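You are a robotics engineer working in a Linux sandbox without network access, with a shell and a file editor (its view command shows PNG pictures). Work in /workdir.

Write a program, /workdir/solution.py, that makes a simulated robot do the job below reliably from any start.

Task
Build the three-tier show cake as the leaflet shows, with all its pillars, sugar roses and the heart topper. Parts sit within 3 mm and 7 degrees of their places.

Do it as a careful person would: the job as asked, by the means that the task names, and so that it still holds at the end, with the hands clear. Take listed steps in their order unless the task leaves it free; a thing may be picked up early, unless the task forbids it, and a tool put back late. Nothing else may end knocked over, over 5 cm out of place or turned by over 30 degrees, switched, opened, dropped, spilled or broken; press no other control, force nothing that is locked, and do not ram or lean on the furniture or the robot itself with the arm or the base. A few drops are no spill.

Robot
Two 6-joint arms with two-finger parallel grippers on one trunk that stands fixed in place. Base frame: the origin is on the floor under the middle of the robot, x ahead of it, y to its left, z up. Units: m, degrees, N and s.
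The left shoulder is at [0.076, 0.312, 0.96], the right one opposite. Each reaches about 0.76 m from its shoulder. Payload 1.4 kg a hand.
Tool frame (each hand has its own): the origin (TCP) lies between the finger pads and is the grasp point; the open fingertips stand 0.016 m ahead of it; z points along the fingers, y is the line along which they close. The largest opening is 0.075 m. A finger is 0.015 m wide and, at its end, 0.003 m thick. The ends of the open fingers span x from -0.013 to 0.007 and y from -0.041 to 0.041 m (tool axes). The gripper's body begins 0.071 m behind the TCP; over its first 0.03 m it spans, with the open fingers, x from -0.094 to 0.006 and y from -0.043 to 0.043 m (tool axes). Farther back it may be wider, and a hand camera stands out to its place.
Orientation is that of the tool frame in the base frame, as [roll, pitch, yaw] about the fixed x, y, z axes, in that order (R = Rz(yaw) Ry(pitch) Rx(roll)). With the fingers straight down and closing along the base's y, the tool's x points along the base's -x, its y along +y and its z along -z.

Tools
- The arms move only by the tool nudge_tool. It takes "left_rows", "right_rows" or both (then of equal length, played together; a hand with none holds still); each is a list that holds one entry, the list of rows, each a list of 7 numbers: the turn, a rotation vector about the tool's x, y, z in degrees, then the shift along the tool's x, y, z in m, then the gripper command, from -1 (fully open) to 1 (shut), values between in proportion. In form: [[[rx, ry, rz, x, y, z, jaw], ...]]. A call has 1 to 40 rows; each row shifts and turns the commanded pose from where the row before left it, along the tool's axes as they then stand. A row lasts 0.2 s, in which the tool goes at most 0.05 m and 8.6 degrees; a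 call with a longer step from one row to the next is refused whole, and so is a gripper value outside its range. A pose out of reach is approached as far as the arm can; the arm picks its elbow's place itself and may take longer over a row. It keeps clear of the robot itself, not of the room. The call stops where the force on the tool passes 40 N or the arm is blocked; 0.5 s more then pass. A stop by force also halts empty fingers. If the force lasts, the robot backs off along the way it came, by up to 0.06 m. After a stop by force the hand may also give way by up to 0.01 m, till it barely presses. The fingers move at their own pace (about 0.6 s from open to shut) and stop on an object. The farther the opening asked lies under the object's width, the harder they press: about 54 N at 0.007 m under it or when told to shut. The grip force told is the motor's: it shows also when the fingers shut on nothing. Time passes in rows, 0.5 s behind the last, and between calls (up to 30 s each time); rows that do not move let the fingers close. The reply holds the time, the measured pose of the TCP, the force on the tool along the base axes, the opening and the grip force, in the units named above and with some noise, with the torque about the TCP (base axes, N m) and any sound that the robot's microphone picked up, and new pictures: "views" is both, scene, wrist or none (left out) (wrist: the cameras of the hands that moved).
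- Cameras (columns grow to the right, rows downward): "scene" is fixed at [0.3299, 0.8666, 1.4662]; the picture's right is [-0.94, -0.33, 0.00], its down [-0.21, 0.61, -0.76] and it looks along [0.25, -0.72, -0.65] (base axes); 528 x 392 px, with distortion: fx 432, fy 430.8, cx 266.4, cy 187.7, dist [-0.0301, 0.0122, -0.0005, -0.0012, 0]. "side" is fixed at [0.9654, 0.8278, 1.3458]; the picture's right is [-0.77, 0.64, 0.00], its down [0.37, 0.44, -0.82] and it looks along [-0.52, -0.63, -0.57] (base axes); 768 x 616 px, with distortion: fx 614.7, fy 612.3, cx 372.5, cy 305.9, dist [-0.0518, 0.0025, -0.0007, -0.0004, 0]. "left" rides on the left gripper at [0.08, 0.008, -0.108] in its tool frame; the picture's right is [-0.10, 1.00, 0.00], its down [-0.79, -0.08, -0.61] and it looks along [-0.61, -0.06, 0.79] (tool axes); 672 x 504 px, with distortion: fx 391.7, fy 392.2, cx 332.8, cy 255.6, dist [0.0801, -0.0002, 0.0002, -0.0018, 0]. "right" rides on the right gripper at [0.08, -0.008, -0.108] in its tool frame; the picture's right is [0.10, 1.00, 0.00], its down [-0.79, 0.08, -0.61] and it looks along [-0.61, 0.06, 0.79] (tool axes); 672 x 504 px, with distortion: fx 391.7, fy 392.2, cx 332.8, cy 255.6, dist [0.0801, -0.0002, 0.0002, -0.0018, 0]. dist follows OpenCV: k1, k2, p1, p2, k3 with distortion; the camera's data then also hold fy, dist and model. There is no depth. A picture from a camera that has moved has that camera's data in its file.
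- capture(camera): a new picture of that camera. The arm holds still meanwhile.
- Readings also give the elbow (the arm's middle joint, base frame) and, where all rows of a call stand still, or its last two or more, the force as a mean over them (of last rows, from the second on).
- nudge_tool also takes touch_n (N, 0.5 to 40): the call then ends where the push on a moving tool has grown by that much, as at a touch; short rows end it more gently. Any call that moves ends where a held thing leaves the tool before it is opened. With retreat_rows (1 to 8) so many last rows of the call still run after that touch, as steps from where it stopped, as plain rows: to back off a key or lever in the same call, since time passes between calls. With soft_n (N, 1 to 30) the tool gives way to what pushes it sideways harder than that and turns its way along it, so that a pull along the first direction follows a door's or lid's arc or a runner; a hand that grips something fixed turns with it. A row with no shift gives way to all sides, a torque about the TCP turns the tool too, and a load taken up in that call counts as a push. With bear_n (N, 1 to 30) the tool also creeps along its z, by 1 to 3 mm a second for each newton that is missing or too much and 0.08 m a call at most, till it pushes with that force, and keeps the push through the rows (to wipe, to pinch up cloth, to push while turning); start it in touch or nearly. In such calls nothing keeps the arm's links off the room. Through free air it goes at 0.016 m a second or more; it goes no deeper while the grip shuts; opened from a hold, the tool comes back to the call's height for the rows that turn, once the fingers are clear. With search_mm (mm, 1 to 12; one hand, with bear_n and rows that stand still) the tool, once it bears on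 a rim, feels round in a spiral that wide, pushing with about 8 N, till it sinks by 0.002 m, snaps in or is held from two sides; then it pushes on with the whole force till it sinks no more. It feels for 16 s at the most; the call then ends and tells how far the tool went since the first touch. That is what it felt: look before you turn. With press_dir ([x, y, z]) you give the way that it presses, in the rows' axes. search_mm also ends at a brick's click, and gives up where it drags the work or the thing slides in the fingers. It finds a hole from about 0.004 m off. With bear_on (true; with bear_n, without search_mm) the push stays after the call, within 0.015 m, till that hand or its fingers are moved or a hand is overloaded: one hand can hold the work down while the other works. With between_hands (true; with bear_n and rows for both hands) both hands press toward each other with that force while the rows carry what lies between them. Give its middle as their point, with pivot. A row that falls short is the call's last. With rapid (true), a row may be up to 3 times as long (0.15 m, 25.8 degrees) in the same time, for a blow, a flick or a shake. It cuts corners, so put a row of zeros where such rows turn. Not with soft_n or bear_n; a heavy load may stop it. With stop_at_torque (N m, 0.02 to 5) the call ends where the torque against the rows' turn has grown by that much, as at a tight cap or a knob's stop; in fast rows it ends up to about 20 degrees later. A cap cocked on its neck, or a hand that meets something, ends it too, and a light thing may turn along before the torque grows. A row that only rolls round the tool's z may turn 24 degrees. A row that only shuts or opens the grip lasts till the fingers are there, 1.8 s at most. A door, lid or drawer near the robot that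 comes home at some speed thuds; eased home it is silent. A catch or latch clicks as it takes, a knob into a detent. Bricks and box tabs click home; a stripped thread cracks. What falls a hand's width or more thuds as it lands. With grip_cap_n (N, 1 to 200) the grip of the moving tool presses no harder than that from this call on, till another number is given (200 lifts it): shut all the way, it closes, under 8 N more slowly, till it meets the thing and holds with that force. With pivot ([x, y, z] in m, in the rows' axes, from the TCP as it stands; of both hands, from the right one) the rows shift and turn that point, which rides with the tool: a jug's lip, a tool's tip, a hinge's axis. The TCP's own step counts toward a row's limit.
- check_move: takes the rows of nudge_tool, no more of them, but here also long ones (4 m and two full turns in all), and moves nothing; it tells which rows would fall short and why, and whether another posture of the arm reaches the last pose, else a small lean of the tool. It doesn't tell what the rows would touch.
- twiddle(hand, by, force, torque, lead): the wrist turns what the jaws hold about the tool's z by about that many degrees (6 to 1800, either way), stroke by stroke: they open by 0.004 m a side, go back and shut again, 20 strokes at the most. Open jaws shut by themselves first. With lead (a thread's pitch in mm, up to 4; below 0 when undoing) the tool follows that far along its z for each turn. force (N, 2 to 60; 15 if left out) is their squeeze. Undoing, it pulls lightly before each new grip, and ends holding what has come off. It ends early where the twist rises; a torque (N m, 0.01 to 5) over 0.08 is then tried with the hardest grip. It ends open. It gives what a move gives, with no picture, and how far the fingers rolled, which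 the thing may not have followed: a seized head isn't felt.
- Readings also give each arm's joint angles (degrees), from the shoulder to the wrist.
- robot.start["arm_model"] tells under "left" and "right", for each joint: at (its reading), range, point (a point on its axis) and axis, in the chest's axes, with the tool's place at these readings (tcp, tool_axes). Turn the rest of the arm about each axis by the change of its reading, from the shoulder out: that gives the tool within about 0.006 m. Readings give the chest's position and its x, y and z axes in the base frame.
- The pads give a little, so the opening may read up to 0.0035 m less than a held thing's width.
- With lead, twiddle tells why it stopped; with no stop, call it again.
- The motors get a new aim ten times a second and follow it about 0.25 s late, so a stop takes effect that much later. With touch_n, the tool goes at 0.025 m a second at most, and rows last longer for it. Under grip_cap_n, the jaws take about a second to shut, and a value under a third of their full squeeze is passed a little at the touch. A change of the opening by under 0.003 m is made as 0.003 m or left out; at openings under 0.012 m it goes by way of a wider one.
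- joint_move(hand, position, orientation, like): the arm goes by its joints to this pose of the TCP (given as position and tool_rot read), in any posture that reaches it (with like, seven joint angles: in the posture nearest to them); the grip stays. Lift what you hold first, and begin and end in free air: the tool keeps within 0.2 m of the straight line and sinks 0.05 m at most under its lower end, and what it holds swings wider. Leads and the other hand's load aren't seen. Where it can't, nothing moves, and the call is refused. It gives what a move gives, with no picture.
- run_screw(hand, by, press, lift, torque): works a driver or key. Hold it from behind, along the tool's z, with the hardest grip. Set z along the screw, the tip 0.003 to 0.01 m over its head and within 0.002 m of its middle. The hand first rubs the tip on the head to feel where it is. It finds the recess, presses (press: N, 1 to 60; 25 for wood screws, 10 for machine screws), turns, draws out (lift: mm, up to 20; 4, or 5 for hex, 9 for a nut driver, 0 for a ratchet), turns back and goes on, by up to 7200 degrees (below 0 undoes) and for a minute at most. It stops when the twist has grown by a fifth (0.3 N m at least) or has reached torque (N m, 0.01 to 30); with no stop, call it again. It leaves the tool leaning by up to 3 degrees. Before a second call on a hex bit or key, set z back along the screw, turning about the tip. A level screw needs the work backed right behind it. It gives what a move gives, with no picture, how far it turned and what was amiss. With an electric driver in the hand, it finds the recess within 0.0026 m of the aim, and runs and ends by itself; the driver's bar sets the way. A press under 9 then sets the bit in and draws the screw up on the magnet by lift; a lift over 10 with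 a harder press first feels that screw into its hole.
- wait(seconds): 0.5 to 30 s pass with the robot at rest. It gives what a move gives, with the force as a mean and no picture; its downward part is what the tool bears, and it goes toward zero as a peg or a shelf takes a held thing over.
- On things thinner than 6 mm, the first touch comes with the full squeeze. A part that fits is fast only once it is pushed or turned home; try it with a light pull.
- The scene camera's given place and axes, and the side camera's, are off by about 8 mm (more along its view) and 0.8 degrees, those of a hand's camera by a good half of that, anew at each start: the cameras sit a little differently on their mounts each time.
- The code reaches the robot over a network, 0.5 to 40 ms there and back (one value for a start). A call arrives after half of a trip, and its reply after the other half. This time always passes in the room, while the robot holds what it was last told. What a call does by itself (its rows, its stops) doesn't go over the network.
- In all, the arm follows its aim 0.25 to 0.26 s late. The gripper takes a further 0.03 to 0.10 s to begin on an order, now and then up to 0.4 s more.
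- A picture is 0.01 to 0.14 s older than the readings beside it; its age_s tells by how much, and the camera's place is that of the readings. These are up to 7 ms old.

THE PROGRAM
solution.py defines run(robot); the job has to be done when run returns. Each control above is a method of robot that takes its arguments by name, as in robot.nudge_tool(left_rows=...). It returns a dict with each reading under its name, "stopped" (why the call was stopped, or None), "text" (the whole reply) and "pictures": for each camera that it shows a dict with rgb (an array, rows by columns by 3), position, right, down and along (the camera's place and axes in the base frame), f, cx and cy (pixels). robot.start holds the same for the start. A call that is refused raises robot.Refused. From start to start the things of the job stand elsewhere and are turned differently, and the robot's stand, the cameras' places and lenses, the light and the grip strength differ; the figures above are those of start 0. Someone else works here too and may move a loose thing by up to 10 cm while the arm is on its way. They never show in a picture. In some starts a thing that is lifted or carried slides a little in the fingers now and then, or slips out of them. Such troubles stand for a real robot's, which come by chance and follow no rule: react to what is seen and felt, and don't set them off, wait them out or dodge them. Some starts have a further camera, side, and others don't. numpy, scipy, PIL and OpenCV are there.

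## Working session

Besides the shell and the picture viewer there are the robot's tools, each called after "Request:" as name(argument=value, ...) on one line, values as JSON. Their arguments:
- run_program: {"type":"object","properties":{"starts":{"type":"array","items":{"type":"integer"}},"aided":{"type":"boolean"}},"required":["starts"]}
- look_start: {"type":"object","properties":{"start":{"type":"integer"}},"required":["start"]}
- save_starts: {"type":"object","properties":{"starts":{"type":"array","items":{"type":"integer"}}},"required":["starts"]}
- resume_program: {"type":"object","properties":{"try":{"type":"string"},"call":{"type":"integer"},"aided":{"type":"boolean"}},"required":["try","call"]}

Start 0 reads:
clock: 0.0
left_position: [0.2546, 0.4769, 0.9889]
left_tool_rot: [179.1, 0.3, -179.8]
left_contact_force: [0.3, 0.7, -0.3]
left_ft_torque: [0.02, 0.0, 0.01]
left_finger_gap: 0.0749
left_grip_force: 0.1
left_joint angles: [-36.3, 4.6, 0.0, 97.6, 76.9, 90.5, -36.1]
left_elbow: [0.0931, 0.324, 1.223]
right_position: [0.2686, -0.4508, 0.9872]
right_tool_rot: [-178.8, -0.3, 179.9]
right_contact_force: [0.3, -0.2, 0.0]
right_ft_torque: [0.01, -0.04, 0.03]
right_finger_gap: 0.0749
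right_grip_force: 0.0
right_joint angles: [-30.1, 4.5, 0.0, 98.3, 76.9, 91.2, -30.1]
right_elbow: [0.0951, -0.3199, 1.2229]
chest position: [-0.0, 0.0, 0.96]
chest axes: [[1.0, 0.0, 0.0], [0.0, 1.0, 0.0], [0.0, 0.0, 1.0]]
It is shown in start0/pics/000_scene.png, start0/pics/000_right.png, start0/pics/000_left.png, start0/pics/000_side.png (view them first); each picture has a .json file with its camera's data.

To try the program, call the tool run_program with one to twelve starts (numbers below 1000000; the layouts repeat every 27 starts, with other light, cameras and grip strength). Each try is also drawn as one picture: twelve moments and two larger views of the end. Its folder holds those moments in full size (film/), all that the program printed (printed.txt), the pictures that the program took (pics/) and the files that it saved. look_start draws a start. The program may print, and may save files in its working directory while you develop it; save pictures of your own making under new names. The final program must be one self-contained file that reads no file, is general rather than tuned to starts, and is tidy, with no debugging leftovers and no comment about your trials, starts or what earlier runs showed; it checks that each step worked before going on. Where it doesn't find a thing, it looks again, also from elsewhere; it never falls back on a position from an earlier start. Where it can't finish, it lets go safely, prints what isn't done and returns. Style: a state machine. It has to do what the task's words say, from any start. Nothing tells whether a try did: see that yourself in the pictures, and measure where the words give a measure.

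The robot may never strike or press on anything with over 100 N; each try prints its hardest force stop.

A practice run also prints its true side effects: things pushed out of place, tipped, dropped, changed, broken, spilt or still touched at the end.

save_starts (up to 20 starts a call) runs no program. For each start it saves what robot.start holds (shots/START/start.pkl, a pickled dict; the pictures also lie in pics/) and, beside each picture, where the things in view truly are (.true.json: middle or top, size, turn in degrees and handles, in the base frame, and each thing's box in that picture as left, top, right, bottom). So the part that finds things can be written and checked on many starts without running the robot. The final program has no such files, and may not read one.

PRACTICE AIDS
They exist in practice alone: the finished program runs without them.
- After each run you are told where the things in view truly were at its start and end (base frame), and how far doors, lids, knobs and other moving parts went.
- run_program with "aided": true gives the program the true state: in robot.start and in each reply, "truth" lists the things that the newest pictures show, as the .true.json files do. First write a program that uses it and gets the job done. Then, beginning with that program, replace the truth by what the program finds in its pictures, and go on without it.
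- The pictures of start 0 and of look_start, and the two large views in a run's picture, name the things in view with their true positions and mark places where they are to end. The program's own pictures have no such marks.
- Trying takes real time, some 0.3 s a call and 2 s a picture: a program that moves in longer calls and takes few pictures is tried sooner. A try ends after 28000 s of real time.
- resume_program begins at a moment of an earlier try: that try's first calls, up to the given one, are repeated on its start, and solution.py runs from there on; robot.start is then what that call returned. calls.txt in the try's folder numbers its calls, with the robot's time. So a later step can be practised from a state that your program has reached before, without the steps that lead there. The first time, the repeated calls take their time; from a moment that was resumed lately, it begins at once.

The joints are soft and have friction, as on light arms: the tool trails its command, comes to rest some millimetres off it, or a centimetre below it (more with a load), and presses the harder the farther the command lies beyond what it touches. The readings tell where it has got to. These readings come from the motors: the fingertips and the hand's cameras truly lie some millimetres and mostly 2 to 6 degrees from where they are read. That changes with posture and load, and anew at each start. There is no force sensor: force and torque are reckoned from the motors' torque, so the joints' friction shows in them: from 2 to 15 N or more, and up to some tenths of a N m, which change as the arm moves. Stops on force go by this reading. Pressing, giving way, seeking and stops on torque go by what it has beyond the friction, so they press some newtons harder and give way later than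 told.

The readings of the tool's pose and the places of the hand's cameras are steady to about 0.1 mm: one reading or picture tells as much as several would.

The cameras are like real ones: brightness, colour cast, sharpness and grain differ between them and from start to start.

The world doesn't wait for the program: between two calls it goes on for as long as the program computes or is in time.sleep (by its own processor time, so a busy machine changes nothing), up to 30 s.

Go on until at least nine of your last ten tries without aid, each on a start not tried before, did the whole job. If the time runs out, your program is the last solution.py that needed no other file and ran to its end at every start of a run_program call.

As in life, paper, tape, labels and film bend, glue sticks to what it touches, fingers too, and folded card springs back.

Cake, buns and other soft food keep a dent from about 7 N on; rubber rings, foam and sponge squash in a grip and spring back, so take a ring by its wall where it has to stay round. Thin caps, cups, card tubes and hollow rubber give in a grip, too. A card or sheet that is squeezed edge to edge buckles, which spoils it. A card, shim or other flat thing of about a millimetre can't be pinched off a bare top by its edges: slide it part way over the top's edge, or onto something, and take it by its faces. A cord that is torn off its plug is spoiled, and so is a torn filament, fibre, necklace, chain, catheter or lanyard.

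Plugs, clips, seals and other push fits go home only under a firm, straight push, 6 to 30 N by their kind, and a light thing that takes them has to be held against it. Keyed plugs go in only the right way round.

```bash
cd /workdir; ls -laR . | head -50; nproc; free -g; python3 -c "import sys; print(sys.version)"; pip list 2>/dev/null
```

```text
.:
total 16
drwxr-xr-x  4 agent agent 4096 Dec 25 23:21 .
drwxr-xr-x 22 root  root  4096 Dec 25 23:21 ..
drwxr-xr-x  2 agent agent 4096 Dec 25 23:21 pics
drwxr-xr-x  3 agent agent 4096 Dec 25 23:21 start0

./pics:
total 8
drwxr-xr-x 2 agent agent 4096 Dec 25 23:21 .
drwxr-xr-x 4 agent agent 4096 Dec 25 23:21 ..

./start0:
total 12
drwxr-xr-x 3 agent agent 4096 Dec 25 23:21 .
drwxr-xr-x 4 agent agent 4096 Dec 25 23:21 ..
drwxr-xr-x 2 agent agent 4096 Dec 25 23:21 pics

./start0/pics:
total 1848
drwxr-xr-x 2 agent agent   4096 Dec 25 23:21 .
drwxr-xr-x 3 agent agent   4096 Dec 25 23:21 ..
-rw-r--r-- 1 agent agent    276 Jan  1  1970 000_left.json
-rw-r--r-- 1 agent agent 375187 Jan  1  1970 000_left.png
-rw-r--r-- 1 agent agent    276 Jan  1  1970 000_right.json
-rw-r--r-- 1 agent agent 415148 Jan  1  1970 000_right.png
-rw-r--r-- 1 agent agent    278 Jan  1  1970 000_scene.json
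-rw-r--r-- 1 agent agent 347828 Jan  1  1970 000_scene.png
-rw-r--r-- 1 agent agent    276 Jan  1  1970 000_side.json
-rw-r--r-- 1 agent agent 722449 Jan  1  1970 000_side.png
2
               total        used        free      shared  buff/cache   available
Mem:               3           0           3           0           0           3
Swap:              0           0           0
3.13.15 (main, Aug  5 2026, 12:25:43) [GCC 15.3.0]
```

View /workdir/start0/pics/000_scene.png

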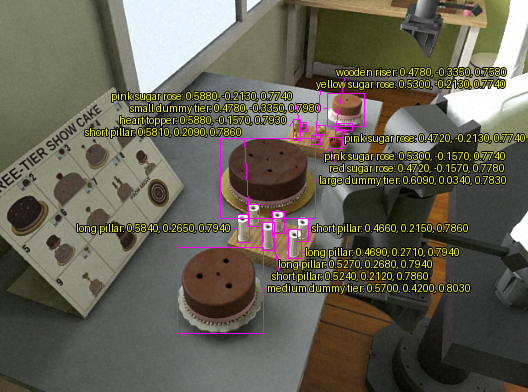

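View /workdir/start0/pics/000_side.png

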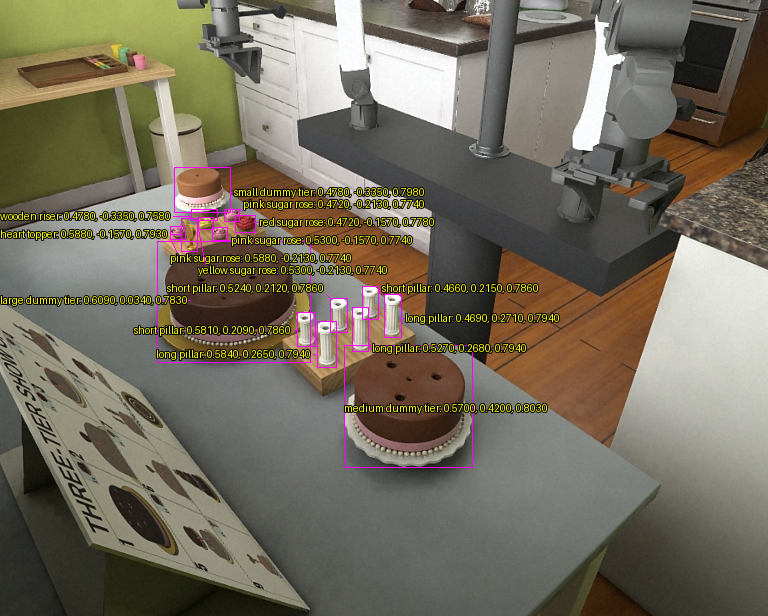

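View /workdir/start0/pics/000_left.png

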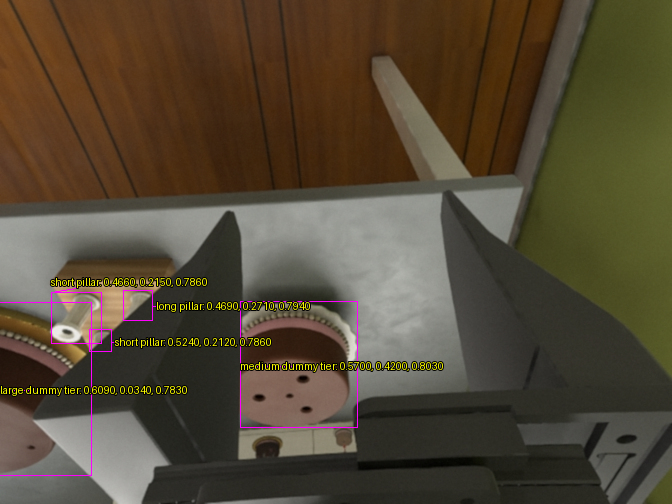

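View /workdir/start0/pics/000_right.png

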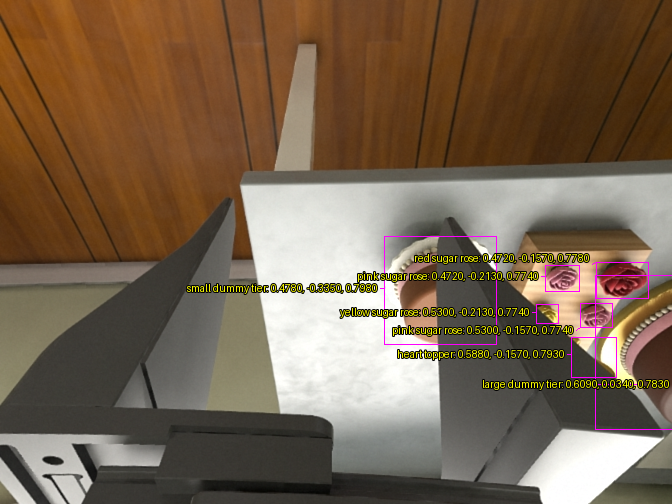

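Request:
save_starts(starts=[0,1,2,3,4,5,6,7,8,9,10,11,12,13,14,15,16,17,18,19])

```text
shots/0: start.pkl, pics/000_scene.true.json, pics/000_right.true.json, pics/000_left.true.json, pics/000_side.true.json
shots/1: start.pkl, pics/000_scene.true.json, pics/000_right.true.json, pics/000_left.true.json, pics/000_side.true.json
shots/2: start.pkl, pics/000_scene.true.json, pics/000_right.true.json, pics/000_left.true.json, pics/000_side.true.json
shots/3: start.pkl, pics/000_scene.true.json, pics/000_right.true.json, pics/000_left.true.json, pics/000_side.true.json
shots/4: start.pkl, pics/000_scene.true.json, pics/000_right.true.json, pics/000_left.true.json, pics/000_side.true.json
shots/5: start.pkl, pics/000_scene.true.json, pics/000_right.true.json, pics/000_left.true.json, pics/000_side.true.json
shots/6: start.pkl, pics/000_scene.true.json, pics/000_right.true.json, pics/000_left.true.json, pics/000_side.true.json
shots/7: start.pkl, pics/000_scene.true.json, pics/000_right.true.json, pics/000_left.true.json, pics/000_side.true.json
shots/8: start.pkl, pics/000_scene.true.json, pics/000_right.true.json, pics/000_left.true.json, pics/000_side.true.json
shots/9: start.pkl, pics/000_scene.true.json, pics/000_right.true.json, pics/000_left.true.json, pics/000_side.true.json
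shots/10: start.pkl, pics/000_scene.true.json, pics/000_right.true.json, pics/000_left.true.json, pics/000_side.true.json
shots/11: start.pkl, pics/000_scene.true.json, pics/000_right.true.json, pics/000_left.true.json, pics/000_side.true.json
shots/12: start.pkl, pics/000_scene.true.json, pics/000_right.true.json, pics/000_left.true.json, pics/000_side.true.json
shots/13: start.pkl, pics/000_scene.true.json, pics/000_right.true.json, pics/000_left.true.json, pics/000_side.true.json
shots/14: start.pkl, pics/000_scene.true.json, pics/000_right.true.json, pics/000_left.true.json, pics/000_side.true.json
shots/15: start.pkl, pics/000_scene.true.json, pics/000_right.true.json, pics/000_left.true.json, pics/000_side.true.json
shots/16: start.pkl, pics/000_scene.true.json, pics/000_right.true.json, pics/000_left.true.json, pics/000_side.true.json
shots/17: start.pkl, pics/000_scene.true.json, pics/000_right.true.json, pics/000_left.true.json, pics/000_side.true.json
shots/18: start.pkl, pics/000_scene.true.json, pics/000_right.true.json, pics/000_left.true.json, pics/000_side.true.json
shots/19: start.pkl, pics/000_scene.true.json, pics/000_right.true.json, pics/000_left.true.json, pics/000_side.true.json
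```

```bash
cd /workdir; cat start0/pics/*.json; python3 -c "
import numpy, scipy, cv2, PIL
print(numpy.__version__, scipy.__version__, cv2.__version__, PIL.__version__)
import pkgutil
print([m.name for m in pkgutil.iter_modules() if not m.name.startswith('_')])
"; which gcc g++ cc; df -h /workdir /tmp
```

```text
{"position": [0.1733, 0.4826, 1.097], "right": [0.0961, 0.9953, 0.0147], "down": [0.783, -0.0847, 0.6162], "along": [0.6145, -0.0478, -0.7874], "f": 391.7, "cx": 332.8, "cy": 255.6, "fy": 392.2, "dist": [0.0801, -0.0002, 0.0002, -0.0018, 0], "model": "radial", "age_s": 0.017}{"position": [0.1903, -0.456, 1.0958], "right": [-0.0946, 0.9953, -0.0218], "down": [0.79, 0.0883, 0.6068], "along": [0.6058, 0.0402, -0.7946], "f": 391.7, "cx": 332.8, "cy": 255.6, "fy": 392.2, "dist": [0.0801, -0.0002, 0.0002, -0.0018, 0], "model": "radial", "age_s": 0.036}{"position": [0.3299, 0.8666, 1.4662], "right": [-0.9434, -0.3316, 0.0], "down": [-0.2144, 0.6099, -0.7629], "along": [0.253, -0.7197, -0.6465], "f": 432.0, "cx": 266.4, "cy": 187.7, "fy": 430.8, "dist": [-0.0301, 0.0122, -0.0005, -0.0012, 0], "model": "radial", "age_s": 0.037}{"position": [0.9654, 0.8278, 1.3458], "right": [-0.7718, 0.6358, 0.0], "down": [0.3656, 0.4438, -0.8181], "along": [-0.5202, -0.6315, -0.575], "f": 614.7, "cx": 372.5, "cy": 305.9, "fy": 612.3, "dist": [-0.0518, 0.0025, -0.0007, -0.0004, 0], "model": "radial", "age_s": 0.04}2.3.5 1.16.1 4.12.0 12.3.0
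['cv2', 'robot_link', 'abc', 'antigravity', 'argparse', 'ast', 'asyncio', 'base64', 'bdb', 'bisect', 'bz2', 'cProfile', 'calendar', 'cmd', 'code', 'codecs', 'codeop', 'collections', 'colorsys', 'compileall', 'concurrent', 'configparser', 'contextlib', 'contextvars', 'copy', 'copyreg', 'csv', 'ctypes', 'curses', 'dataclasses', 'datetime', 'dbm', 'decimal', 'difflib', 'dis', 'doctest', 'email', 'encodings', 'ensurepip', 'enum', 'filecmp', 'fileinput', 'fnmatch', 'fractions', 'ftplib', 'functools', 'genericpath', 'getopt', 'getpass', 'gettext', 'glob', 'graphlib', 'gzip', 'hashlib', 'heapq', 'hmac', 'html', 'http', 'idlelib', 'imaplib', 'importlib', 'inspect', 'io', 'ipaddress', 'json', 'keyword', 'linecache', 'locale', 'logging', 'lzma', 'mailbox', 'mimetypes', 'modulefinder', 'multiprocessing', 'netrc', 'ntpath', 'nturl2path', 'numbers', 'opcode', 'operator', 'optparse', 'os', 'pathlib', 'pdb', 'pickle', 'pickletools', 'pkgutil', 'platform', 'plistlib', 'poplib', 'posixpath', 'pprint', 'profile', 'pstats', 'pty', 'py_compile', 'pyclbr', 'pydoc', 'pydoc_data', 'queue', 'quopri', 'random', 're', 'reprlib', 'rlcompleter', 'runpy', 'sched', 'secrets', 'selectors', 'shelve', 'shlex', 'shutil', 'signal', 'site', 'smtplib', 'socket', 'socketserver', 'sqlite3', 'sre_compile', 'sre_constants', 'sre_parse', 'ssl', 'stat', 'statistics', 'string', 'stringprep', 'struct', 'subprocess', 'symtable', 'sysconfig', 'tabnanny', 'tarfile', 'tempfile', 'test', 'textwrap', 'this', 'threading', 'timeit', 'tkinter', 'token', 'tokenize', 'tomllib', 'trace', 'traceback', 'tracemalloc', 'tty', 'turtle', 'turtledemo', 'types', 'typing', 'unittest', 'urllib', 'uuid', 'venv', 'warnings', 'wave', 'weakref', 'webbrowser', 'wsgiref', 'xml', 'xmlrpc', 'zipapp', 'zipfile', 'zipimport', 'zoneinfo', 'array',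 'binascii', 'cmath', 'fcntl', 'grp', 'math', 'mmap', 'pyexpat', 'readline', 'resource', 'select', 'syslog', 'termios', 'unicodedata', 'xxlimited', 'xxlimited_35', 'xxsubtype', 'zlib', 'OpenGL', 'PIL', 'absl', 'etils', 'fsspec', 'glfw', 'importlib_resources', 'mujoco', 'numpy', 'scipy', 'typing_extensions', 'zipp']
Filesystem      Size  Used Avail Use% Mounted on
/dev/vda        252G  1.5G   80G   2% /
/dev/vda        252G  1.5G   80G   2% /which: no gcc in (/usr/local/sbin:/usr/local/bin:/usr/sbin:/usr/bin:/sbin:/bin)
which: no g++ in (/usr/local/sbin:/usr/local/bin:/usr/sbin:/usr/bin:/sbin:/bin)
which: no cc in (/usr/local/sbin:/usr/local/bin:/usr/sbin:/usr/bin:/sbin:/bin)
```

Request:
save_starts(starts=[20,21,22,23,24,25,26,27,28,29,30,31,32,33,34,35,36,37,38,39])

```text
shots/20: start.pkl, pics/000_scene.true.json, pics/000_right.true.json, pics/000_left.true.json, pics/000_side.true.json
shots/21: start.pkl, pics/000_scene.true.json, pics/000_right.true.json, pics/000_left.true.json, pics/000_side.true.json
shots/22: start.pkl, pics/000_scene.true.json, pics/000_right.true.json, pics/000_left.true.json, pics/000_side.true.json
shots/23: start.pkl, pics/000_scene.true.json, pics/000_right.true.json, pics/000_left.true.json, pics/000_side.true.json
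shots/24: start.pkl, pics/000_scene.true.json, pics/000_right.true.json, pics/000_left.true.json, pics/000_side.true.json
shots/25: start.pkl, pics/000_scene.true.json, pics/000_right.true.json, pics/000_left.true.json, pics/000_side.true.json
shots/26: start.pkl, pics/000_scene.true.json, pics/000_right.true.json, pics/000_left.true.json, pics/000_side.true.json
shots/27: start.pkl, pics/000_scene.true.json, pics/000_right.true.json, pics/000_left.true.json, pics/000_side.true.json
shots/28: start.pkl, pics/000_scene.true.json, pics/000_right.true.json, pics/000_left.true.json, pics/000_side.true.json
shots/29: start.pkl, pics/000_scene.true.json, pics/000_right.true.json, pics/000_left.true.json, pics/000_side.true.json
shots/30: start.pkl, pics/000_scene.true.json, pics/000_right.true.json, pics/000_left.true.json, pics/000_side.true.json
shots/31: start.pkl, pics/000_scene.true.json, pics/000_right.true.json, pics/000_left.true.json, pics/000_side.true.json
shots/32: start.pkl, pics/000_scene.true.json, pics/000_right.true.json, pics/000_left.true.json, pics/000_side.true.json
shots/33: start.pkl, pics/000_scene.true.json, pics/000_right.true.json, pics/000_left.true.json, pics/000_side.true.json
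shots/34: start.pkl, pics/000_scene.true.json, pics/000_right.true.json, pics/000_left.true.json, pics/000_side.true.json
shots/35: start.pkl, pics/000_scene.true.json, pics/000_right.true.json, pics/000_left.true.json, pics/000_side.true.json
shots/36: start.pkl, pics/000_scene.true.json, pics/000_right.true.json, pics/000_left.true.json, pics/000_side.true.json
shots/37: start.pkl, pics/000_scene.true.json, pics/000_right.true.json, pics/000_left.true.json, pics/000_side.true.json
shots/38: start.pkl, pics/000_scene.true.json, pics/000_right.true.json, pics/000_left.true.json, pics/000_side.true.json
shots/39: start.pkl, pics/000_scene.true.json, pics/000_right.true.json, pics/000_left.true.json, pics/000_side.true.json
```

```bash
cd /workdir; ls -la shots/0 shots/0/pics; cat shots/0/pics/000_scene.true.json; echo; python3 -c "
import pickle, numpy as np
s=pickle.load(open('shots/0/start.pkl','rb'))
for k,v in s.items():
    if k=='pictures':
        for c,p in v.items():
            print(c,{a:(b.shape if hasattr(b,'shape') else b) for a,b in p.items()})
    else: print(k,repr(v))
"
```

```text
shots/0:
total 3996
drwxr-xr-x  3 agent agent    4096 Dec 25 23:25 .
drwxr-xr-x 42 agent agent    4096 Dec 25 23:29 ..
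drwxr-xr-x  2 agent agent    4096 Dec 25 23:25 pics
-rw-r--r--  1 agent agent 4077797 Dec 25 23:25 start.pkl

shots/0/pics:
total 1876
drwxr-xr-x 2 agent agent   4096 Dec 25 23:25 .
drwxr-xr-x 3 agent agent   4096 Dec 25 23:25 ..
-rw-r--r-- 1 agent agent    276 Jan  1  1970 000_left.json
-rw-r--r-- 1 agent agent 388132 Jan  1  1970 000_left.png
-rw-r--r-- 1 agent agent   2503 Jan  1  1970 000_left.true.json
-rw-r--r-- 1 agent agent    276 Jan  1  1970 000_right.json
-rw-r--r-- 1 agent agent 424052 Jan  1  1970 000_right.png
-rw-r--r-- 1 agent agent   2564 Jan  1  1970 000_right.true.json
-rw-r--r-- 1 agent agent    278 Jan  1  1970 000_scene.json
-rw-r--r-- 1 agent agent 337615 Jan  1  1970 000_scene.png
-rw-r--r-- 1 agent agent   2824 Jan  1  1970 000_scene.true.json
-rw-r--r-- 1 agent agent    276 Jan  1  1970 000_side.json
-rw-r--r-- 1 agent agent 722183 Jan  1  1970 000_side.png
-rw-r--r-- 1 agent agent   2825 Jan  1  1970 000_side.true.json
{"time_s": 0.0, "things": [{"name": "large dummy tier", "centre": [0.609, 0.034, 0.783], "size": [0.25, 0.25, 0.087], "yaw": -94.0, "tilt": 0, "foot_top_z": [0.74, 0.827], "box": [220, 138, 315, 218]}, {"name": "medium dummy tier", "centre": [0.57, 0.42, 0.803], "size": [0.164, 0.164, 0.077], "yaw": -61.0, "tilt": 0, "foot_top_z": [0.765, 0.842], "box": [177, 247, 263, 333]}, {"name": "small dummy tier", "centre": [0.478, -0.335, 0.798], "size": [0.116, 0.116, 0.067], "yaw": -43.0, "tilt": 0, "foot_top_z": [0.765, 0.832], "box": [327, 93, 364, 126]}, {"name": "long pillar", "centre": [0.469, 0.271, 0.794], "size": [0.024, 0.024, 0.088], "yaw": 87.0, "tilt": 0, "foot_top_z": [0.75, 0.838], "box": [288, 229, 301, 258]}, {"name": "short pillar", "centre": [0.466, 0.215, 0.786], "size": [0.024, 0.024, 0.072], "yaw": 87.0, "tilt": 0,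 "foot_top_z": [0.75, 0.822], "box": [297, 218, 308, 241]}, {"name": "long pillar", "centre": [0.527, 0.268, 0.794], "size": [0.024, 0.024, 0.088], "yaw": 87.0, "tilt": 0, "foot_top_z": [0.75, 0.838], "box": [262, 222, 274, 250]}, {"name": "short pillar", "centre": [0.524, 0.212, 0.786], "size": [0.024, 0.024, 0.072], "yaw": 87.0, "tilt": 0, "foot_top_z": [0.75, 0.822], "box": [272, 211, 284, 233]}, {"name": "long pillar", "centre": [0.584, 0.265, 0.794], "size": [0.024, 0.024, 0.088], "yaw": 87.0, "tilt": 0, "foot_top_z": [0.75, 0.838], "box": [237, 214, 249, 242]}, {"name": "short pillar", "centre": [0.581, 0.209, 0.786], "size": [0.024, 0.024, 0.072], "yaw": 87.0, "tilt": 0, "foot_top_z": [0.75, 0.822], "box": [248, 204, 259, 226]}, {"name": "pink sugar rose", "centre": [0.472, -0.213, 0.774], "size": [0.026, 0.026, 0.041], "yaw": -120.0, "tilt": 0, "foot_top_z": [0.754, 0.795], "box": [335, 129, 344, 137]}, {"name": "pink sugar rose", "centre": [0.53, -0.157, 0.774], "size": [0.026, 0.026, 0.041], "yaw": 140.0, "tilt": 0, "foot_top_z": [0.754, 0.795], "box": [311, 135, 320, 144]}, {"name": "pink sugar rose", "centre": [0.588, -0.213, 0.774], "size": [0.026, 0.026, 0.041], "yaw": -20.0, "tilt": 0, "foot_top_z": [0.754, 0.795], "box": [299, 122, 306, 131]}, {"name": "red sugar rose", "centre": [0.472, -0.157, 0.778], "size": [0.036, 0.036, 0.048], "yaw": 90.0, "tilt": 0, "foot_top_z": [0.754, 0.802], "box": [329, 137, 342, 148]}, {"name": "yellow sugar rose", "centre": [0.53, -0.213, 0.774], "size": [0.026, 0.026, 0.041], "yaw": -70.0, "tilt": 0, "foot_top_z": [0.754, 0.795], "box": [316, 125, 325, 134]}, {"name": "heart topper", "centre": [0.588, -0.157, 0.793], "size": [0.048, 0.018, 0.077], "yaw": -90.0, "tilt": 0, "foot_top_z": [0.754, 0.831], "box": [293, 119, 300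, 140]}, {"name": "wooden riser", "centre": [0.478, -0.335, 0.758], "size": [0.052, 0.052, 0.036], "yaw": 112.0, "tilt": 0, "foot_top_z": [0.74, 0.776], "box": [336, 123, 352, 130]}]}
stopped None
text 'clock: 0.0\nleft_position: [0.2546, 0.4769, 0.9889]\nleft_tool_rot: [179.1, 0.3, -179.8]\nleft_contact_force: [0.3, 0.7, -0.3]\nleft_ft_torque: [0.02, 0.0, 0.01]\nleft_finger_gap: 0.0749\nleft_grip_force: 0.1\nleft_joint angles: [-36.3, 4.6, 0.0, 97.6, 76.9, 90.5, -36.1]\nleft_elbow: [0.0931, 0.324, 1.223]\nright_position: [0.2686, -0.4508, 0.9872]\nright_tool_rot: [-178.8, -0.3, 179.9]\nright_contact_force: [0.3, -0.2, 0.0]\nright_ft_torque: [0.01, -0.04, 0.03]\nright_finger_gap: 0.0749\nright_grip_force: 0.0\nright_joint angles: [-30.1, 4.5, 0.0, 98.3, 76.9, 91.2, -30.1]\nright_elbow: [0.0951, -0.3199, 1.2229]\nchest position: [-0.0, 0.0, 0.96]\nchest axes: [[1.0, 0.0, 0.0], [0.0, 1.0, 0.0], [0.0, 0.0, 1.0]]'
clock 0.0
left_position [0.2546, 0.4769, 0.9889]
left_tool_rot [179.1, 0.3, -179.8]
left_contact_force [0.3, 0.7, -0.3]
left_ft_torque [0.02, 0.0, 0.01]
left_finger_gap 0.0749
left_grip_force 0.1
left_joint angles [-36.3, 4.6, 0.0, 97.6, 76.9, 90.5, -36.1]
left_elbow [0.0931, 0.324, 1.223]
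right_position [0.2686, -0.4508, 0.9872]
right_tool_rot [-178.8, -0.3, 179.9]
right_contact_force [0.3, -0.2, 0.0]
right_ft_torque [0.01, -0.04, 0.03]
right_finger_gap 0.0749
right_grip_force 0.0
right_joint angles [-30.1, 4.5, 0.0, 98.3, 76.9, 91.2, -30.1]
right_elbow [0.0951, -0.3199, 1.2229]
chest position [-0.0, 0.0, 0.96]
chest axes [[1.0, 0.0, 0.0], [0.0, 1.0, 0.0], [0.0, 0.0, 1.0]]
scene {'position': (3,), 'right': (3,), 'down': (3,), 'along': (3,), 'f': 432.0, 'cx': 266.4, 'cy': 187.7, 'fy': 430.8, 'dist': (5,), 'model': 'radial', 'age_s': 0.037, 'rgb': (392, 528, 3)}
right {'position': (3,), 'right': (3,), 'down': (3,), 'along': (3,), 'f': 391.7, 'cx': 332.8, 'cy': 255.6, 'fy': 392.2, 'dist': (5,), 'model': 'radial', 'age_s': 0.036, 'rgb': (504, 672, 3)}
left {'position': (3,), 'right': (3,), 'down': (3,), 'along': (3,), 'f': 391.7, 'cx': 332.8, 'cy': 255.6, 'fy': 392.2, 'dist': (5,), 'model': 'radial', 'age_s': 0.017, 'rgb': (504, 672, 3)}
side {'position': (3,), 'right': (3,), 'down': (3,), 'along': (3,), 'f': 614.7, 'cx': 372.5, 'cy': 305.9, 'fy': 612.3, 'dist': (5,), 'model': 'radial', 'age_s': 0.04, 'rgb': (616, 768, 3)}
arm_model {'left': {'at': [-36.26, 4.64, 0.0, 97.64, 76.93, 90.54, -36.11], 'range': [[-148.0, 173.0], [-88.0, 118.0], [0.0, 0.0], [2.0, 175.0], [-88.0, 88.0], [2.0, 178.0], [-118.0, 118.0]], 'point': [[0.06, 0.3, -0.0409], [0.0761, 0.3118, 0.0], [0.0761, 0.3118, 0.0], [0.0934, 0.3244, 0.2631], [0.2967, 0.4736, 0.2697], [0.3293, 0.4976, 0.1962], [0.2977, 0.4748, 0.1604]], 'axis': [[0.0, 0.0, -1.0], [-0.5915, 0.8063, 0.0], [0.0, 0.0, 0.0], [-0.5915, 0.8063, 0.0], [-0.5915, 0.8063, 0.0], [0.8062, 0.5915, 0.0138], [-0.0055, -0.0158, 0.9999]], 'slides': [False, False, False, False, False, False, False], 'tcp': [0.2544, 0.4767, 0.0291], 'tool_axes':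 [[-1.0, -0.0028, -0.0056], [-0.0029, 0.9999, 0.0158], [0.0055, 0.0158, -0.9999]]}, 'right': {'at': [-30.14, 4.51, 0.0, 98.33, 76.86, 91.18, -30.08], 'range': [[-148.0, 173.0], [-88.0, 118.0], [0.0, 0.0], [2.0, 175.0], [-88.0, 88.0], [2.0, 178.0], [-118.0, 118.0]], 'point': [[0.06, -0.3, -0.0409], [0.0773, -0.31, 0.0], [0.0773, -0.31, 0.0], [0.0953, -0.3204, 0.2632], [0.3134, -0.4471, 0.2673], [0.3478, -0.4672, 0.1935], [0.3135, -0.448, 0.158]], 'axis': [[0.0, 0.0, 1.0], [0.5022, 0.8648, 0.0], [0.0, 0.0, 0.0], [0.5022, 0.8648, 0.0], [0.5022, 0.8648, 0.0], [-0.8648, 0.5022, -0.0054], [-0.0057, -0.0206, -0.9998]], 'slides': [False, False, False, False, False, False, False], 'tcp': [0.2687, -0.4507, 0.0272], 'tool_axes': [[-1.0, 0.0013, 0.0057], [0.0012, 0.9998, -0.0206], [-0.0057, -0.0206, -0.9998]]}}
```

```bash
cd /workdir; mkdir -p tmp; python3 -c "
from PIL import Image
im=Image.open('shots/0/pics/000_scene.png'); im.crop((0,70,400,350)).resize((1600,1120),Image.LANCZOS).save('tmp/a.png')
im=Image.open('shots/0/pics/000_side.png'); im.crop((120,150,500,480)).resize((1520,1320),Image.LANCZOS).save('tmp/b.png')
"
```

```text
(no output)
```

View /workdir/tmp/a.png

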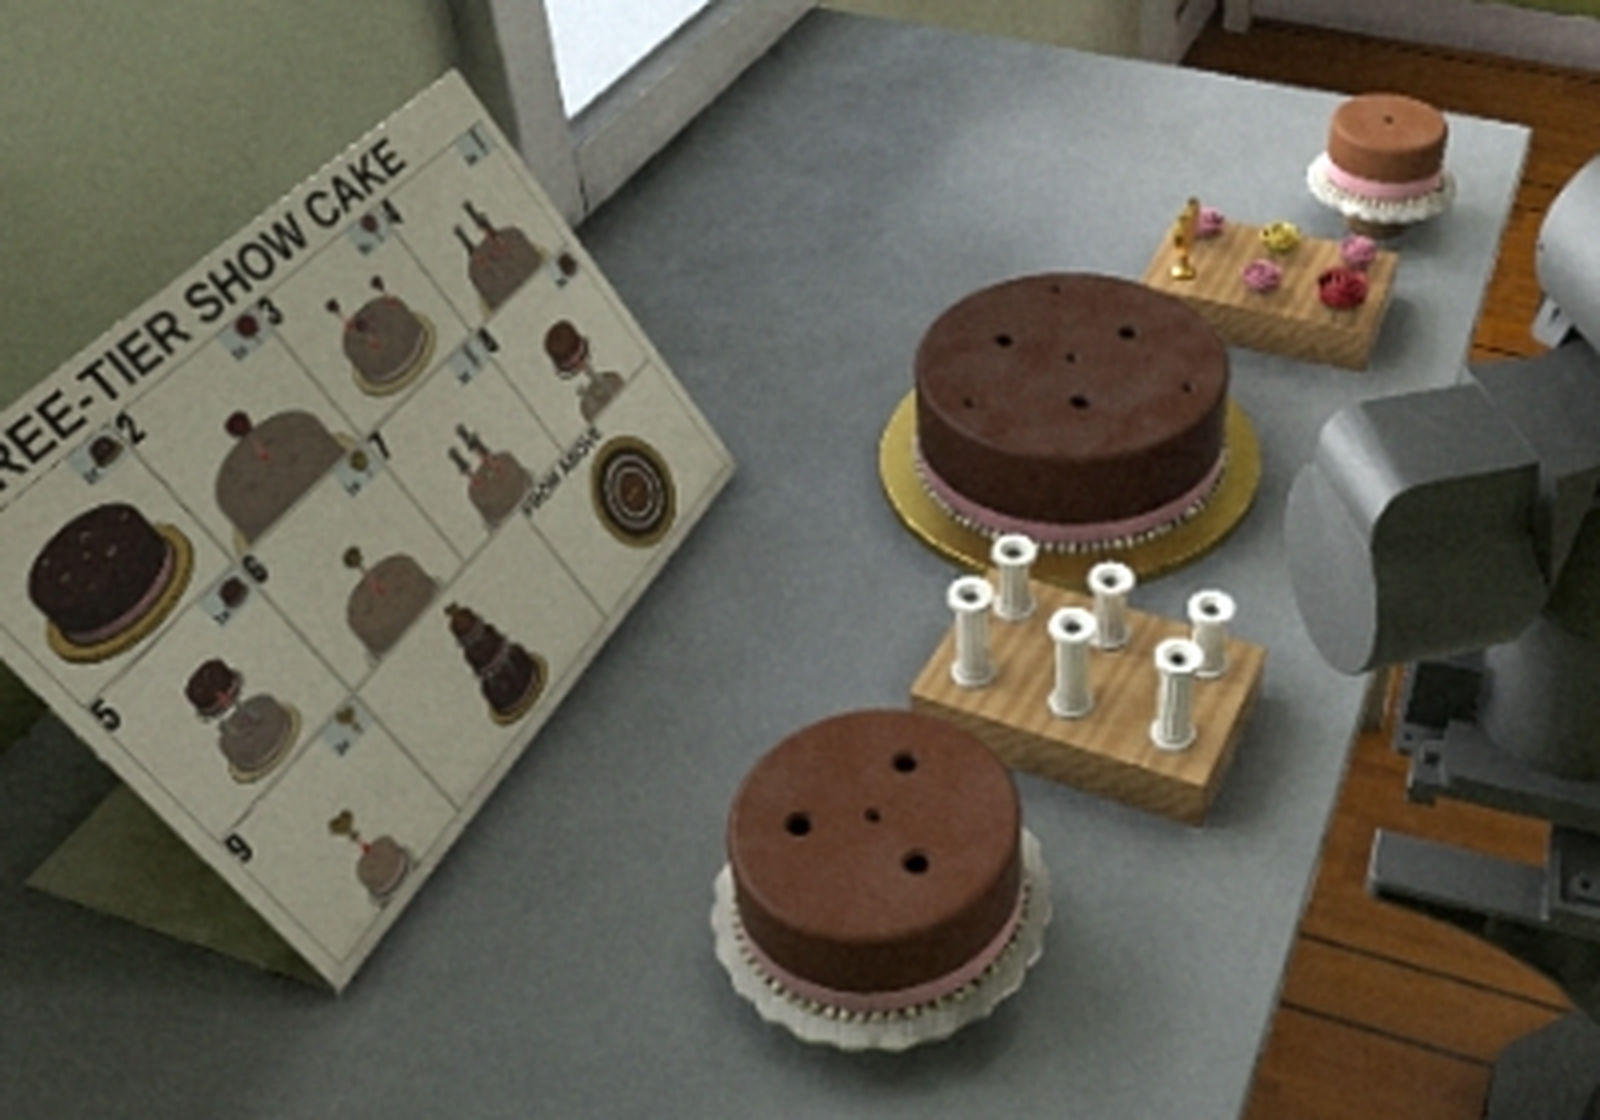

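View /workdir/tmp/b.png

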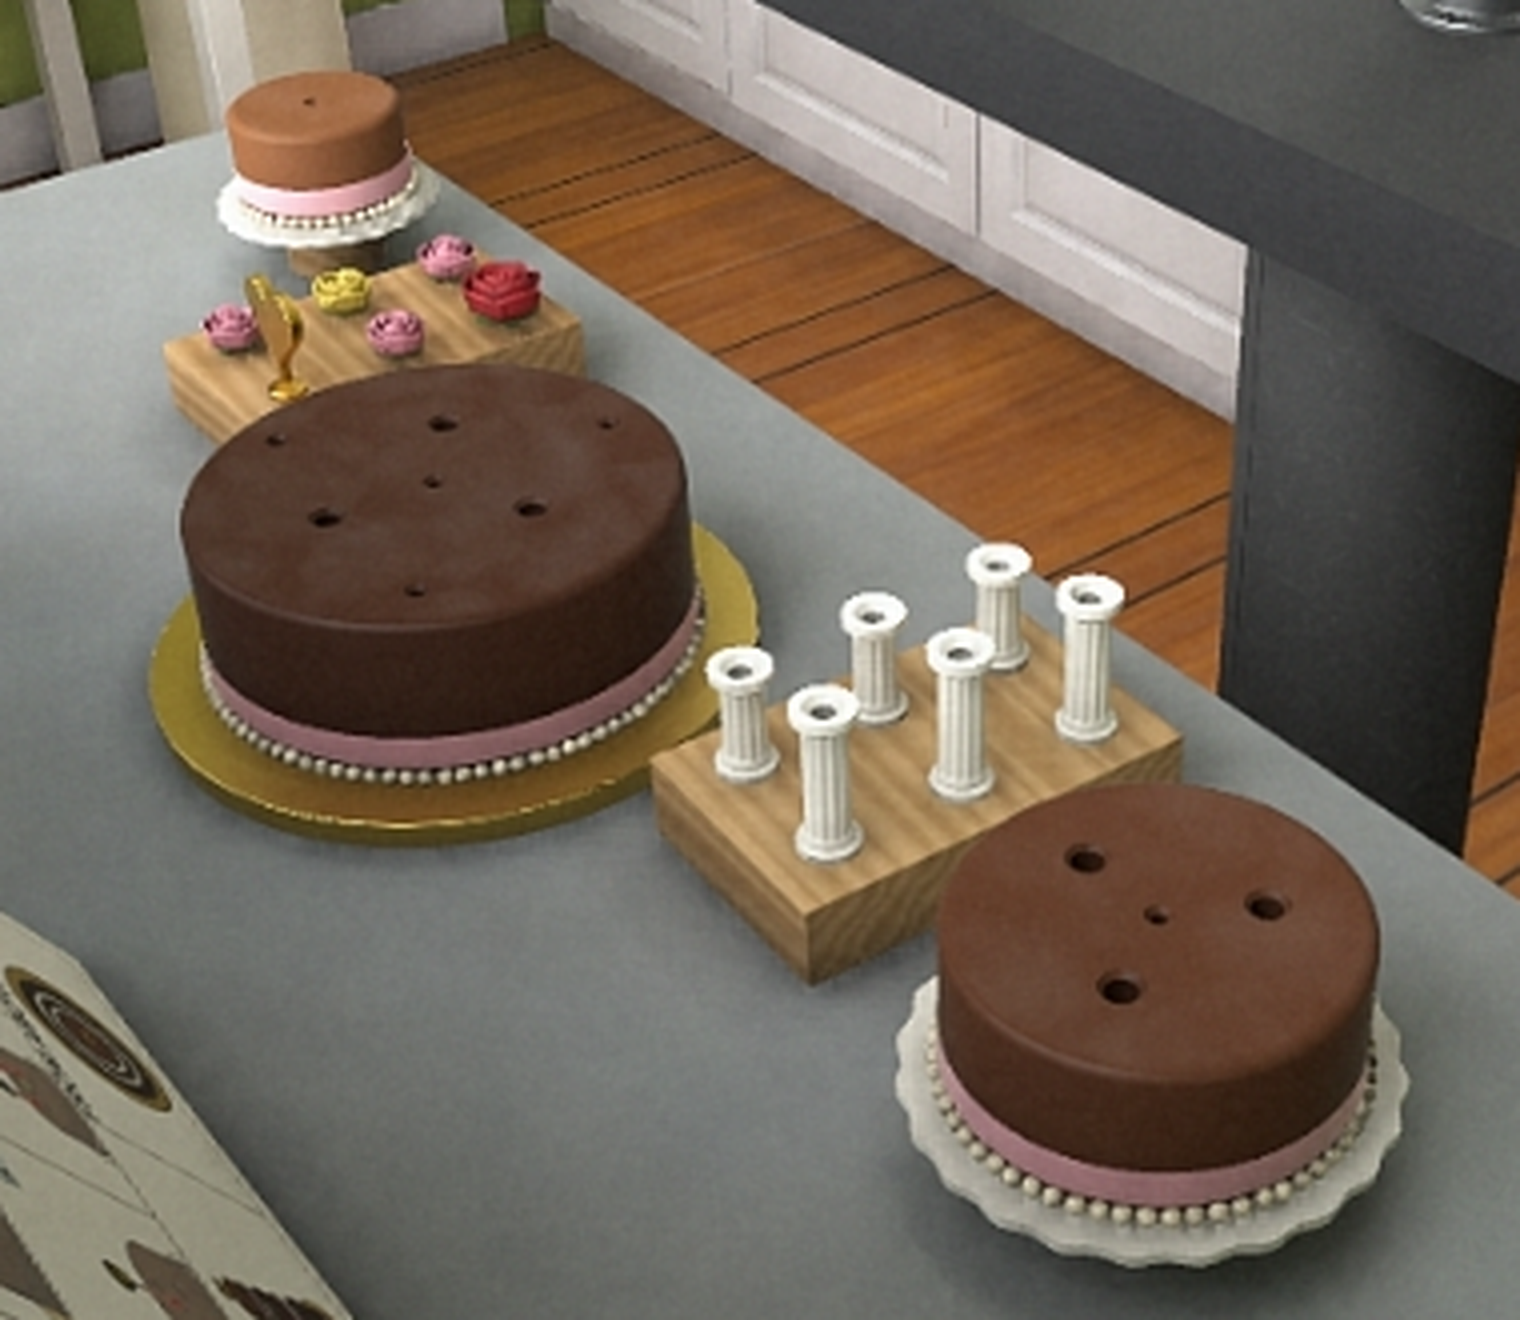

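```bash
cd /workdir; python3 -c "
from PIL import Image, ImageDraw
for k in range(3):
    W=Image.new('RGB',(528*3,392*3))
    for i in range(9):
        s=k*9+i
        im=Image.open(f'shots/{s}/pics/000_scene.png').convert('RGB'); 
        ImageDraw.Draw(im).text((5,5),str(s)+' '+str(im.size),fill=(255,255,0))
        W.paste(im,((i%3)*528,(i//3)*392))
    W.save(f'tmp/m{k}.png')
"
python3 -c "
import json,pickle
for s in range(40):
    d={}
    for c in ['scene','side','left','right']:
        for t in json.load(open(f'shots/{s}/pics/000_{c}.true.json'))['things']:
            d[(t['name'],tuple(t['centre']))]=t
    T=list(d.values())
    st=pickle.load(open(f'shots/{s}/start.pkl','rb'))
    out=[]
    for n in ['large dummy tier','medium dummy tier','small dummy tier','heart topper']:
        for t in T:
            if t['name']==n: out.append(f\"{n[:5]} {t['centre'][0]:.3f} {t['centre'][1]:+.3f} z{t['foot_top_z'][0]:.3f} yaw{t['yaw']:+.0f}\")
    print(s,len(T),' | '.join(out))
"
```

```text
0 16 large 0.609 +0.034 z0.740 yaw-94 | mediu 0.570 +0.420 z0.765 yaw-61 | small 0.478 -0.335 z0.765 yaw-43 | heart 0.588 -0.157 z0.754 yaw-90
1 16 large 0.604 +0.026 z0.740 yaw-89 | mediu 0.535 +0.451 z0.765 yaw-47 | small 0.688 -0.340 z0.765 yaw-41 | heart 0.570 -0.145 z0.754 yaw-91
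2 16 large 0.568 +0.030 z0.740 yaw-89 | mediu 0.486 +0.440 z0.765 yaw-77 | small 0.601 -0.324 z0.765 yaw-71 | heart 0.596 -0.143 z0.754 yaw-89
3 16 large 0.608 +0.028 z0.740 yaw-98 | mediu 0.524 +0.407 z0.765 yaw-88 | small 0.552 -0.379 z0.765 yaw-71 | heart 0.588 -0.157 z0.754 yaw-90
4 16 large 0.604 +0.016 z0.740 yaw-91 | mediu 0.505 +0.447 z0.765 yaw-104 | small 0.639 -0.353 z0.765 yaw-56 | heart 0.588 -0.157 z0.754 yaw-90
5 16 large 0.582 +0.028 z0.740 yaw-93 | mediu 0.614 +0.460 z0.765 yaw-84 | small 0.465 -0.340 z0.765 yaw-38 | heart 0.588 -0.157 z0.754 yaw-90
6 16 large 0.596 +0.032 z0.740 yaw-84 | mediu 0.615 +0.406 z0.765 yaw-98 | small 0.547 -0.369 z0.765 yaw-53 | heart 0.588 -0.157 z0.754 yaw-90
7 16 large 0.596 +0.026 z0.740 yaw-90 | mediu 0.571 +0.446 z0.765 yaw-86 | small 0.522 -0.364 z0.765 yaw-30 | heart 0.580 -0.156 z0.754 yaw-92
8 16 large 0.606 +0.017 z0.740 yaw-87 | mediu 0.631 +0.398 z0.765 yaw-93 | small 0.530 -0.316 z0.765 yaw-94 | heart 0.588 -0.157 z0.754 yaw-90
9 16 large 0.591 +0.043 z0.740 yaw-92 | mediu 0.448 +0.429 z0.765 yaw-81 | small 0.676 -0.356 z0.765 yaw-96 | heart 0.580 -0.140 z0.754 yaw-90
10 16 large 0.542 +0.033 z0.740 yaw-97 | mediu 0.635 +0.406 z0.765 yaw-96 | small 0.523 -0.341 z0.765 yaw-74 | heart 0.579 -0.153 z0.754 yaw-89
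11 16 large 0.601 +0.036 z0.740 yaw-84 | mediu 0.638 +0.463 z0.765 yaw-71 | small 0.492 -0.350 z0.765 yaw-94 | heart 0.588 -0.157 z0.754 yaw-90
12 16 large 0.559 +0.043 z0.740 yaw-88 | mediu 0.526 +0.440 z0.765 yaw-100 | small 0.448 -0.297 z0.765 yaw-87 | heart 0.584 -0.131 z0.754 yaw-87
13 16 large 0.560 +0.015 z0.740 yaw-90 | mediu 0.453 +0.444 z0.765 yaw-74 | small 0.667 -0.330 z0.765 yaw-86 | heart 0.588 -0.157 z0.754 yaw-90
14 16 large 0.627 +0.018 z0.740 yaw-91 | mediu 0.474 +0.420 z0.765 yaw-95 | small 0.469 -0.363 z0.765 yaw-59 | heart 0.588 -0.157 z0.754 yaw-90
15 16 large 0.587 +0.028 z0.740 yaw-96 | mediu 0.464 +0.422 z0.765 yaw-92 | small 0.449 -0.335 z0.765 yaw-52 | heart 0.588 -0.157 z0.754 yaw-90
16 16 large 0.617 +0.034 z0.740 yaw-88 | mediu 0.615 +0.462 z0.765 yaw-96 | small 0.639 -0.354 z0.765 yaw-90 | heart 0.549 -0.151 z0.754 yaw-89
17 16 large 0.582 +0.020 z0.740 yaw-87 | mediu 0.557 +0.427 z0.765 yaw-97 | small 0.491 -0.364 z0.765 yaw-83 | heart 0.588 -0.157 z0.754 yaw-90
18 16 large 0.612 +0.041 z0.740 yaw-86 | mediu 0.540 +0.451 z0.765 yaw-35 | small 0.518 -0.345 z0.765 yaw-55 | heart 0.603 -0.135 z0.754 yaw-87
19 16 large 0.593 +0.033 z0.740 yaw-93 | mediu 0.505 +0.448 z0.765 yaw-46 | small 0.552 -0.357 z0.765 yaw-70 | heart 0.572 -0.156 z0.754 yaw-92
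20 16 large 0.530 +0.033 z0.740 yaw-94 | mediu 0.531 +0.406 z0.765 yaw-84 | small 0.644 -0.371 z0.765 yaw-34 | heart 0.594 -0.144 z0.754 yaw-88
21 16 large 0.584 +0.023 z0.740 yaw-85 | mediu 0.638 +0.434 z0.765 yaw-91 | small 0.636 -0.350 z0.765 yaw-64 | heart 0.588 -0.157 z0.754 yaw-90
22 16 large 0.540 +0.021 z0.740 yaw-95 | mediu 0.525 +0.426 z0.765 yaw-46 | small 0.602 -0.337 z0.765 yaw-57 | heart 0.588 -0.157 z0.754 yaw-90
23 16 large 0.556 +0.026 z0.740 yaw-96 | mediu 0.627 +0.415 z0.765 yaw-82 | small 0.553 -0.357 z0.765 yaw-33 | heart 0.588 -0.157 z0.754 yaw-90
24 16 large 0.610 +0.028 z0.740 yaw-81 | mediu 0.661 +0.412 z0.765 yaw-89 | small 0.476 -0.322 z0.765 yaw-79 | heart 0.588 -0.157 z0.754 yaw-90
25 16 large 0.549 +0.043 z0.740 yaw-92 | mediu 0.548 +0.423 z0.765 yaw-100 | small 0.492 -0.336 z0.765 yaw-79 | heart 0.605 -0.141 z0.754 yaw-87
26 16 large 0.609 +0.039 z0.740 yaw-95 | mediu 0.483 +0.451 z0.765 yaw-28 | small 0.629 -0.367 z0.765 yaw-33 | heart 0.597 -0.154 z0.754 yaw-91
27 16 large 0.609 +0.034 z0.740 yaw-94 | mediu 0.570 +0.420 z0.765 yaw-61 | small 0.478 -0.335 z0.765 yaw-43 | heart 0.588 -0.157 z0.754 yaw-90
28 16 large 0.604 +0.025 z0.740 yaw-89 | mediu 0.535 +0.451 z0.765 yaw-47 | small 0.688 -0.341 z0.765 yaw-41 | heart 0.570 -0.145 z0.754 yaw-91
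29 16 large 0.568 +0.030 z0.740 yaw-89 | mediu 0.485 +0.440 z0.765 yaw-76 | small 0.601 -0.324 z0.765 yaw-71 | heart 0.596 -0.143 z0.754 yaw-89
30 16 large 0.608 +0.028 z0.740 yaw-98 | mediu 0.525 +0.407 z0.765 yaw-88 | small 0.552 -0.379 z0.765 yaw-71 | heart 0.588 -0.157 z0.754 yaw-90
31 16 large 0.604 +0.015 z0.740 yaw-91 | mediu 0.505 +0.447 z0.765 yaw-104 | small 0.638 -0.353 z0.765 yaw-56 | heart 0.588 -0.157 z0.754 yaw-90
32 16 large 0.582 +0.028 z0.740 yaw-93 | mediu 0.614 +0.460 z0.765 yaw-84 | small 0.465 -0.340 z0.765 yaw-38 | heart 0.588 -0.157 z0.754 yaw-90
33 16 large 0.596 +0.032 z0.740 yaw-84 | mediu 0.615 +0.406 z0.765 yaw-98 | small 0.547 -0.369 z0.765 yaw-53 | heart 0.588 -0.157 z0.754 yaw-90
34 16 large 0.596 +0.026 z0.740 yaw-90 | mediu 0.571 +0.446 z0.765 yaw-86 | small 0.522 -0.364 z0.765 yaw-30 | heart 0.580 -0.156 z0.754 yaw-92
35 16 large 0.606 +0.017 z0.740 yaw-87 | mediu 0.631 +0.398 z0.765 yaw-93 | small 0.530 -0.316 z0.765 yaw-94 | heart 0.588 -0.157 z0.754 yaw-90
36 16 large 0.591 +0.042 z0.740 yaw-92 | mediu 0.448 +0.429 z0.765 yaw-81 | small 0.676 -0.356 z0.765 yaw-96 | heart 0.580 -0.140 z0.754 yaw-90
37 16 large 0.542 +0.033 z0.740 yaw-97 | mediu 0.635 +0.406 z0.765 yaw-96 | small 0.523 -0.341 z0.765 yaw-74 | heart 0.579 -0.153 z0.754 yaw-89
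38 16 large 0.601 +0.036 z0.740 yaw-84 | mediu 0.638 +0.462 z0.765 yaw-71 | small 0.491 -0.351 z0.765 yaw-94 | heart 0.588 -0.157 z0.754 yaw-90
39 16 large 0.559 +0.043 z0.740 yaw-88 | mediu 0.526 +0.440 z0.765 yaw-100 | small 0.448 -0.297 z0.765 yaw-87 | heart 0.584 -0.131 z0.754 yaw-87
```

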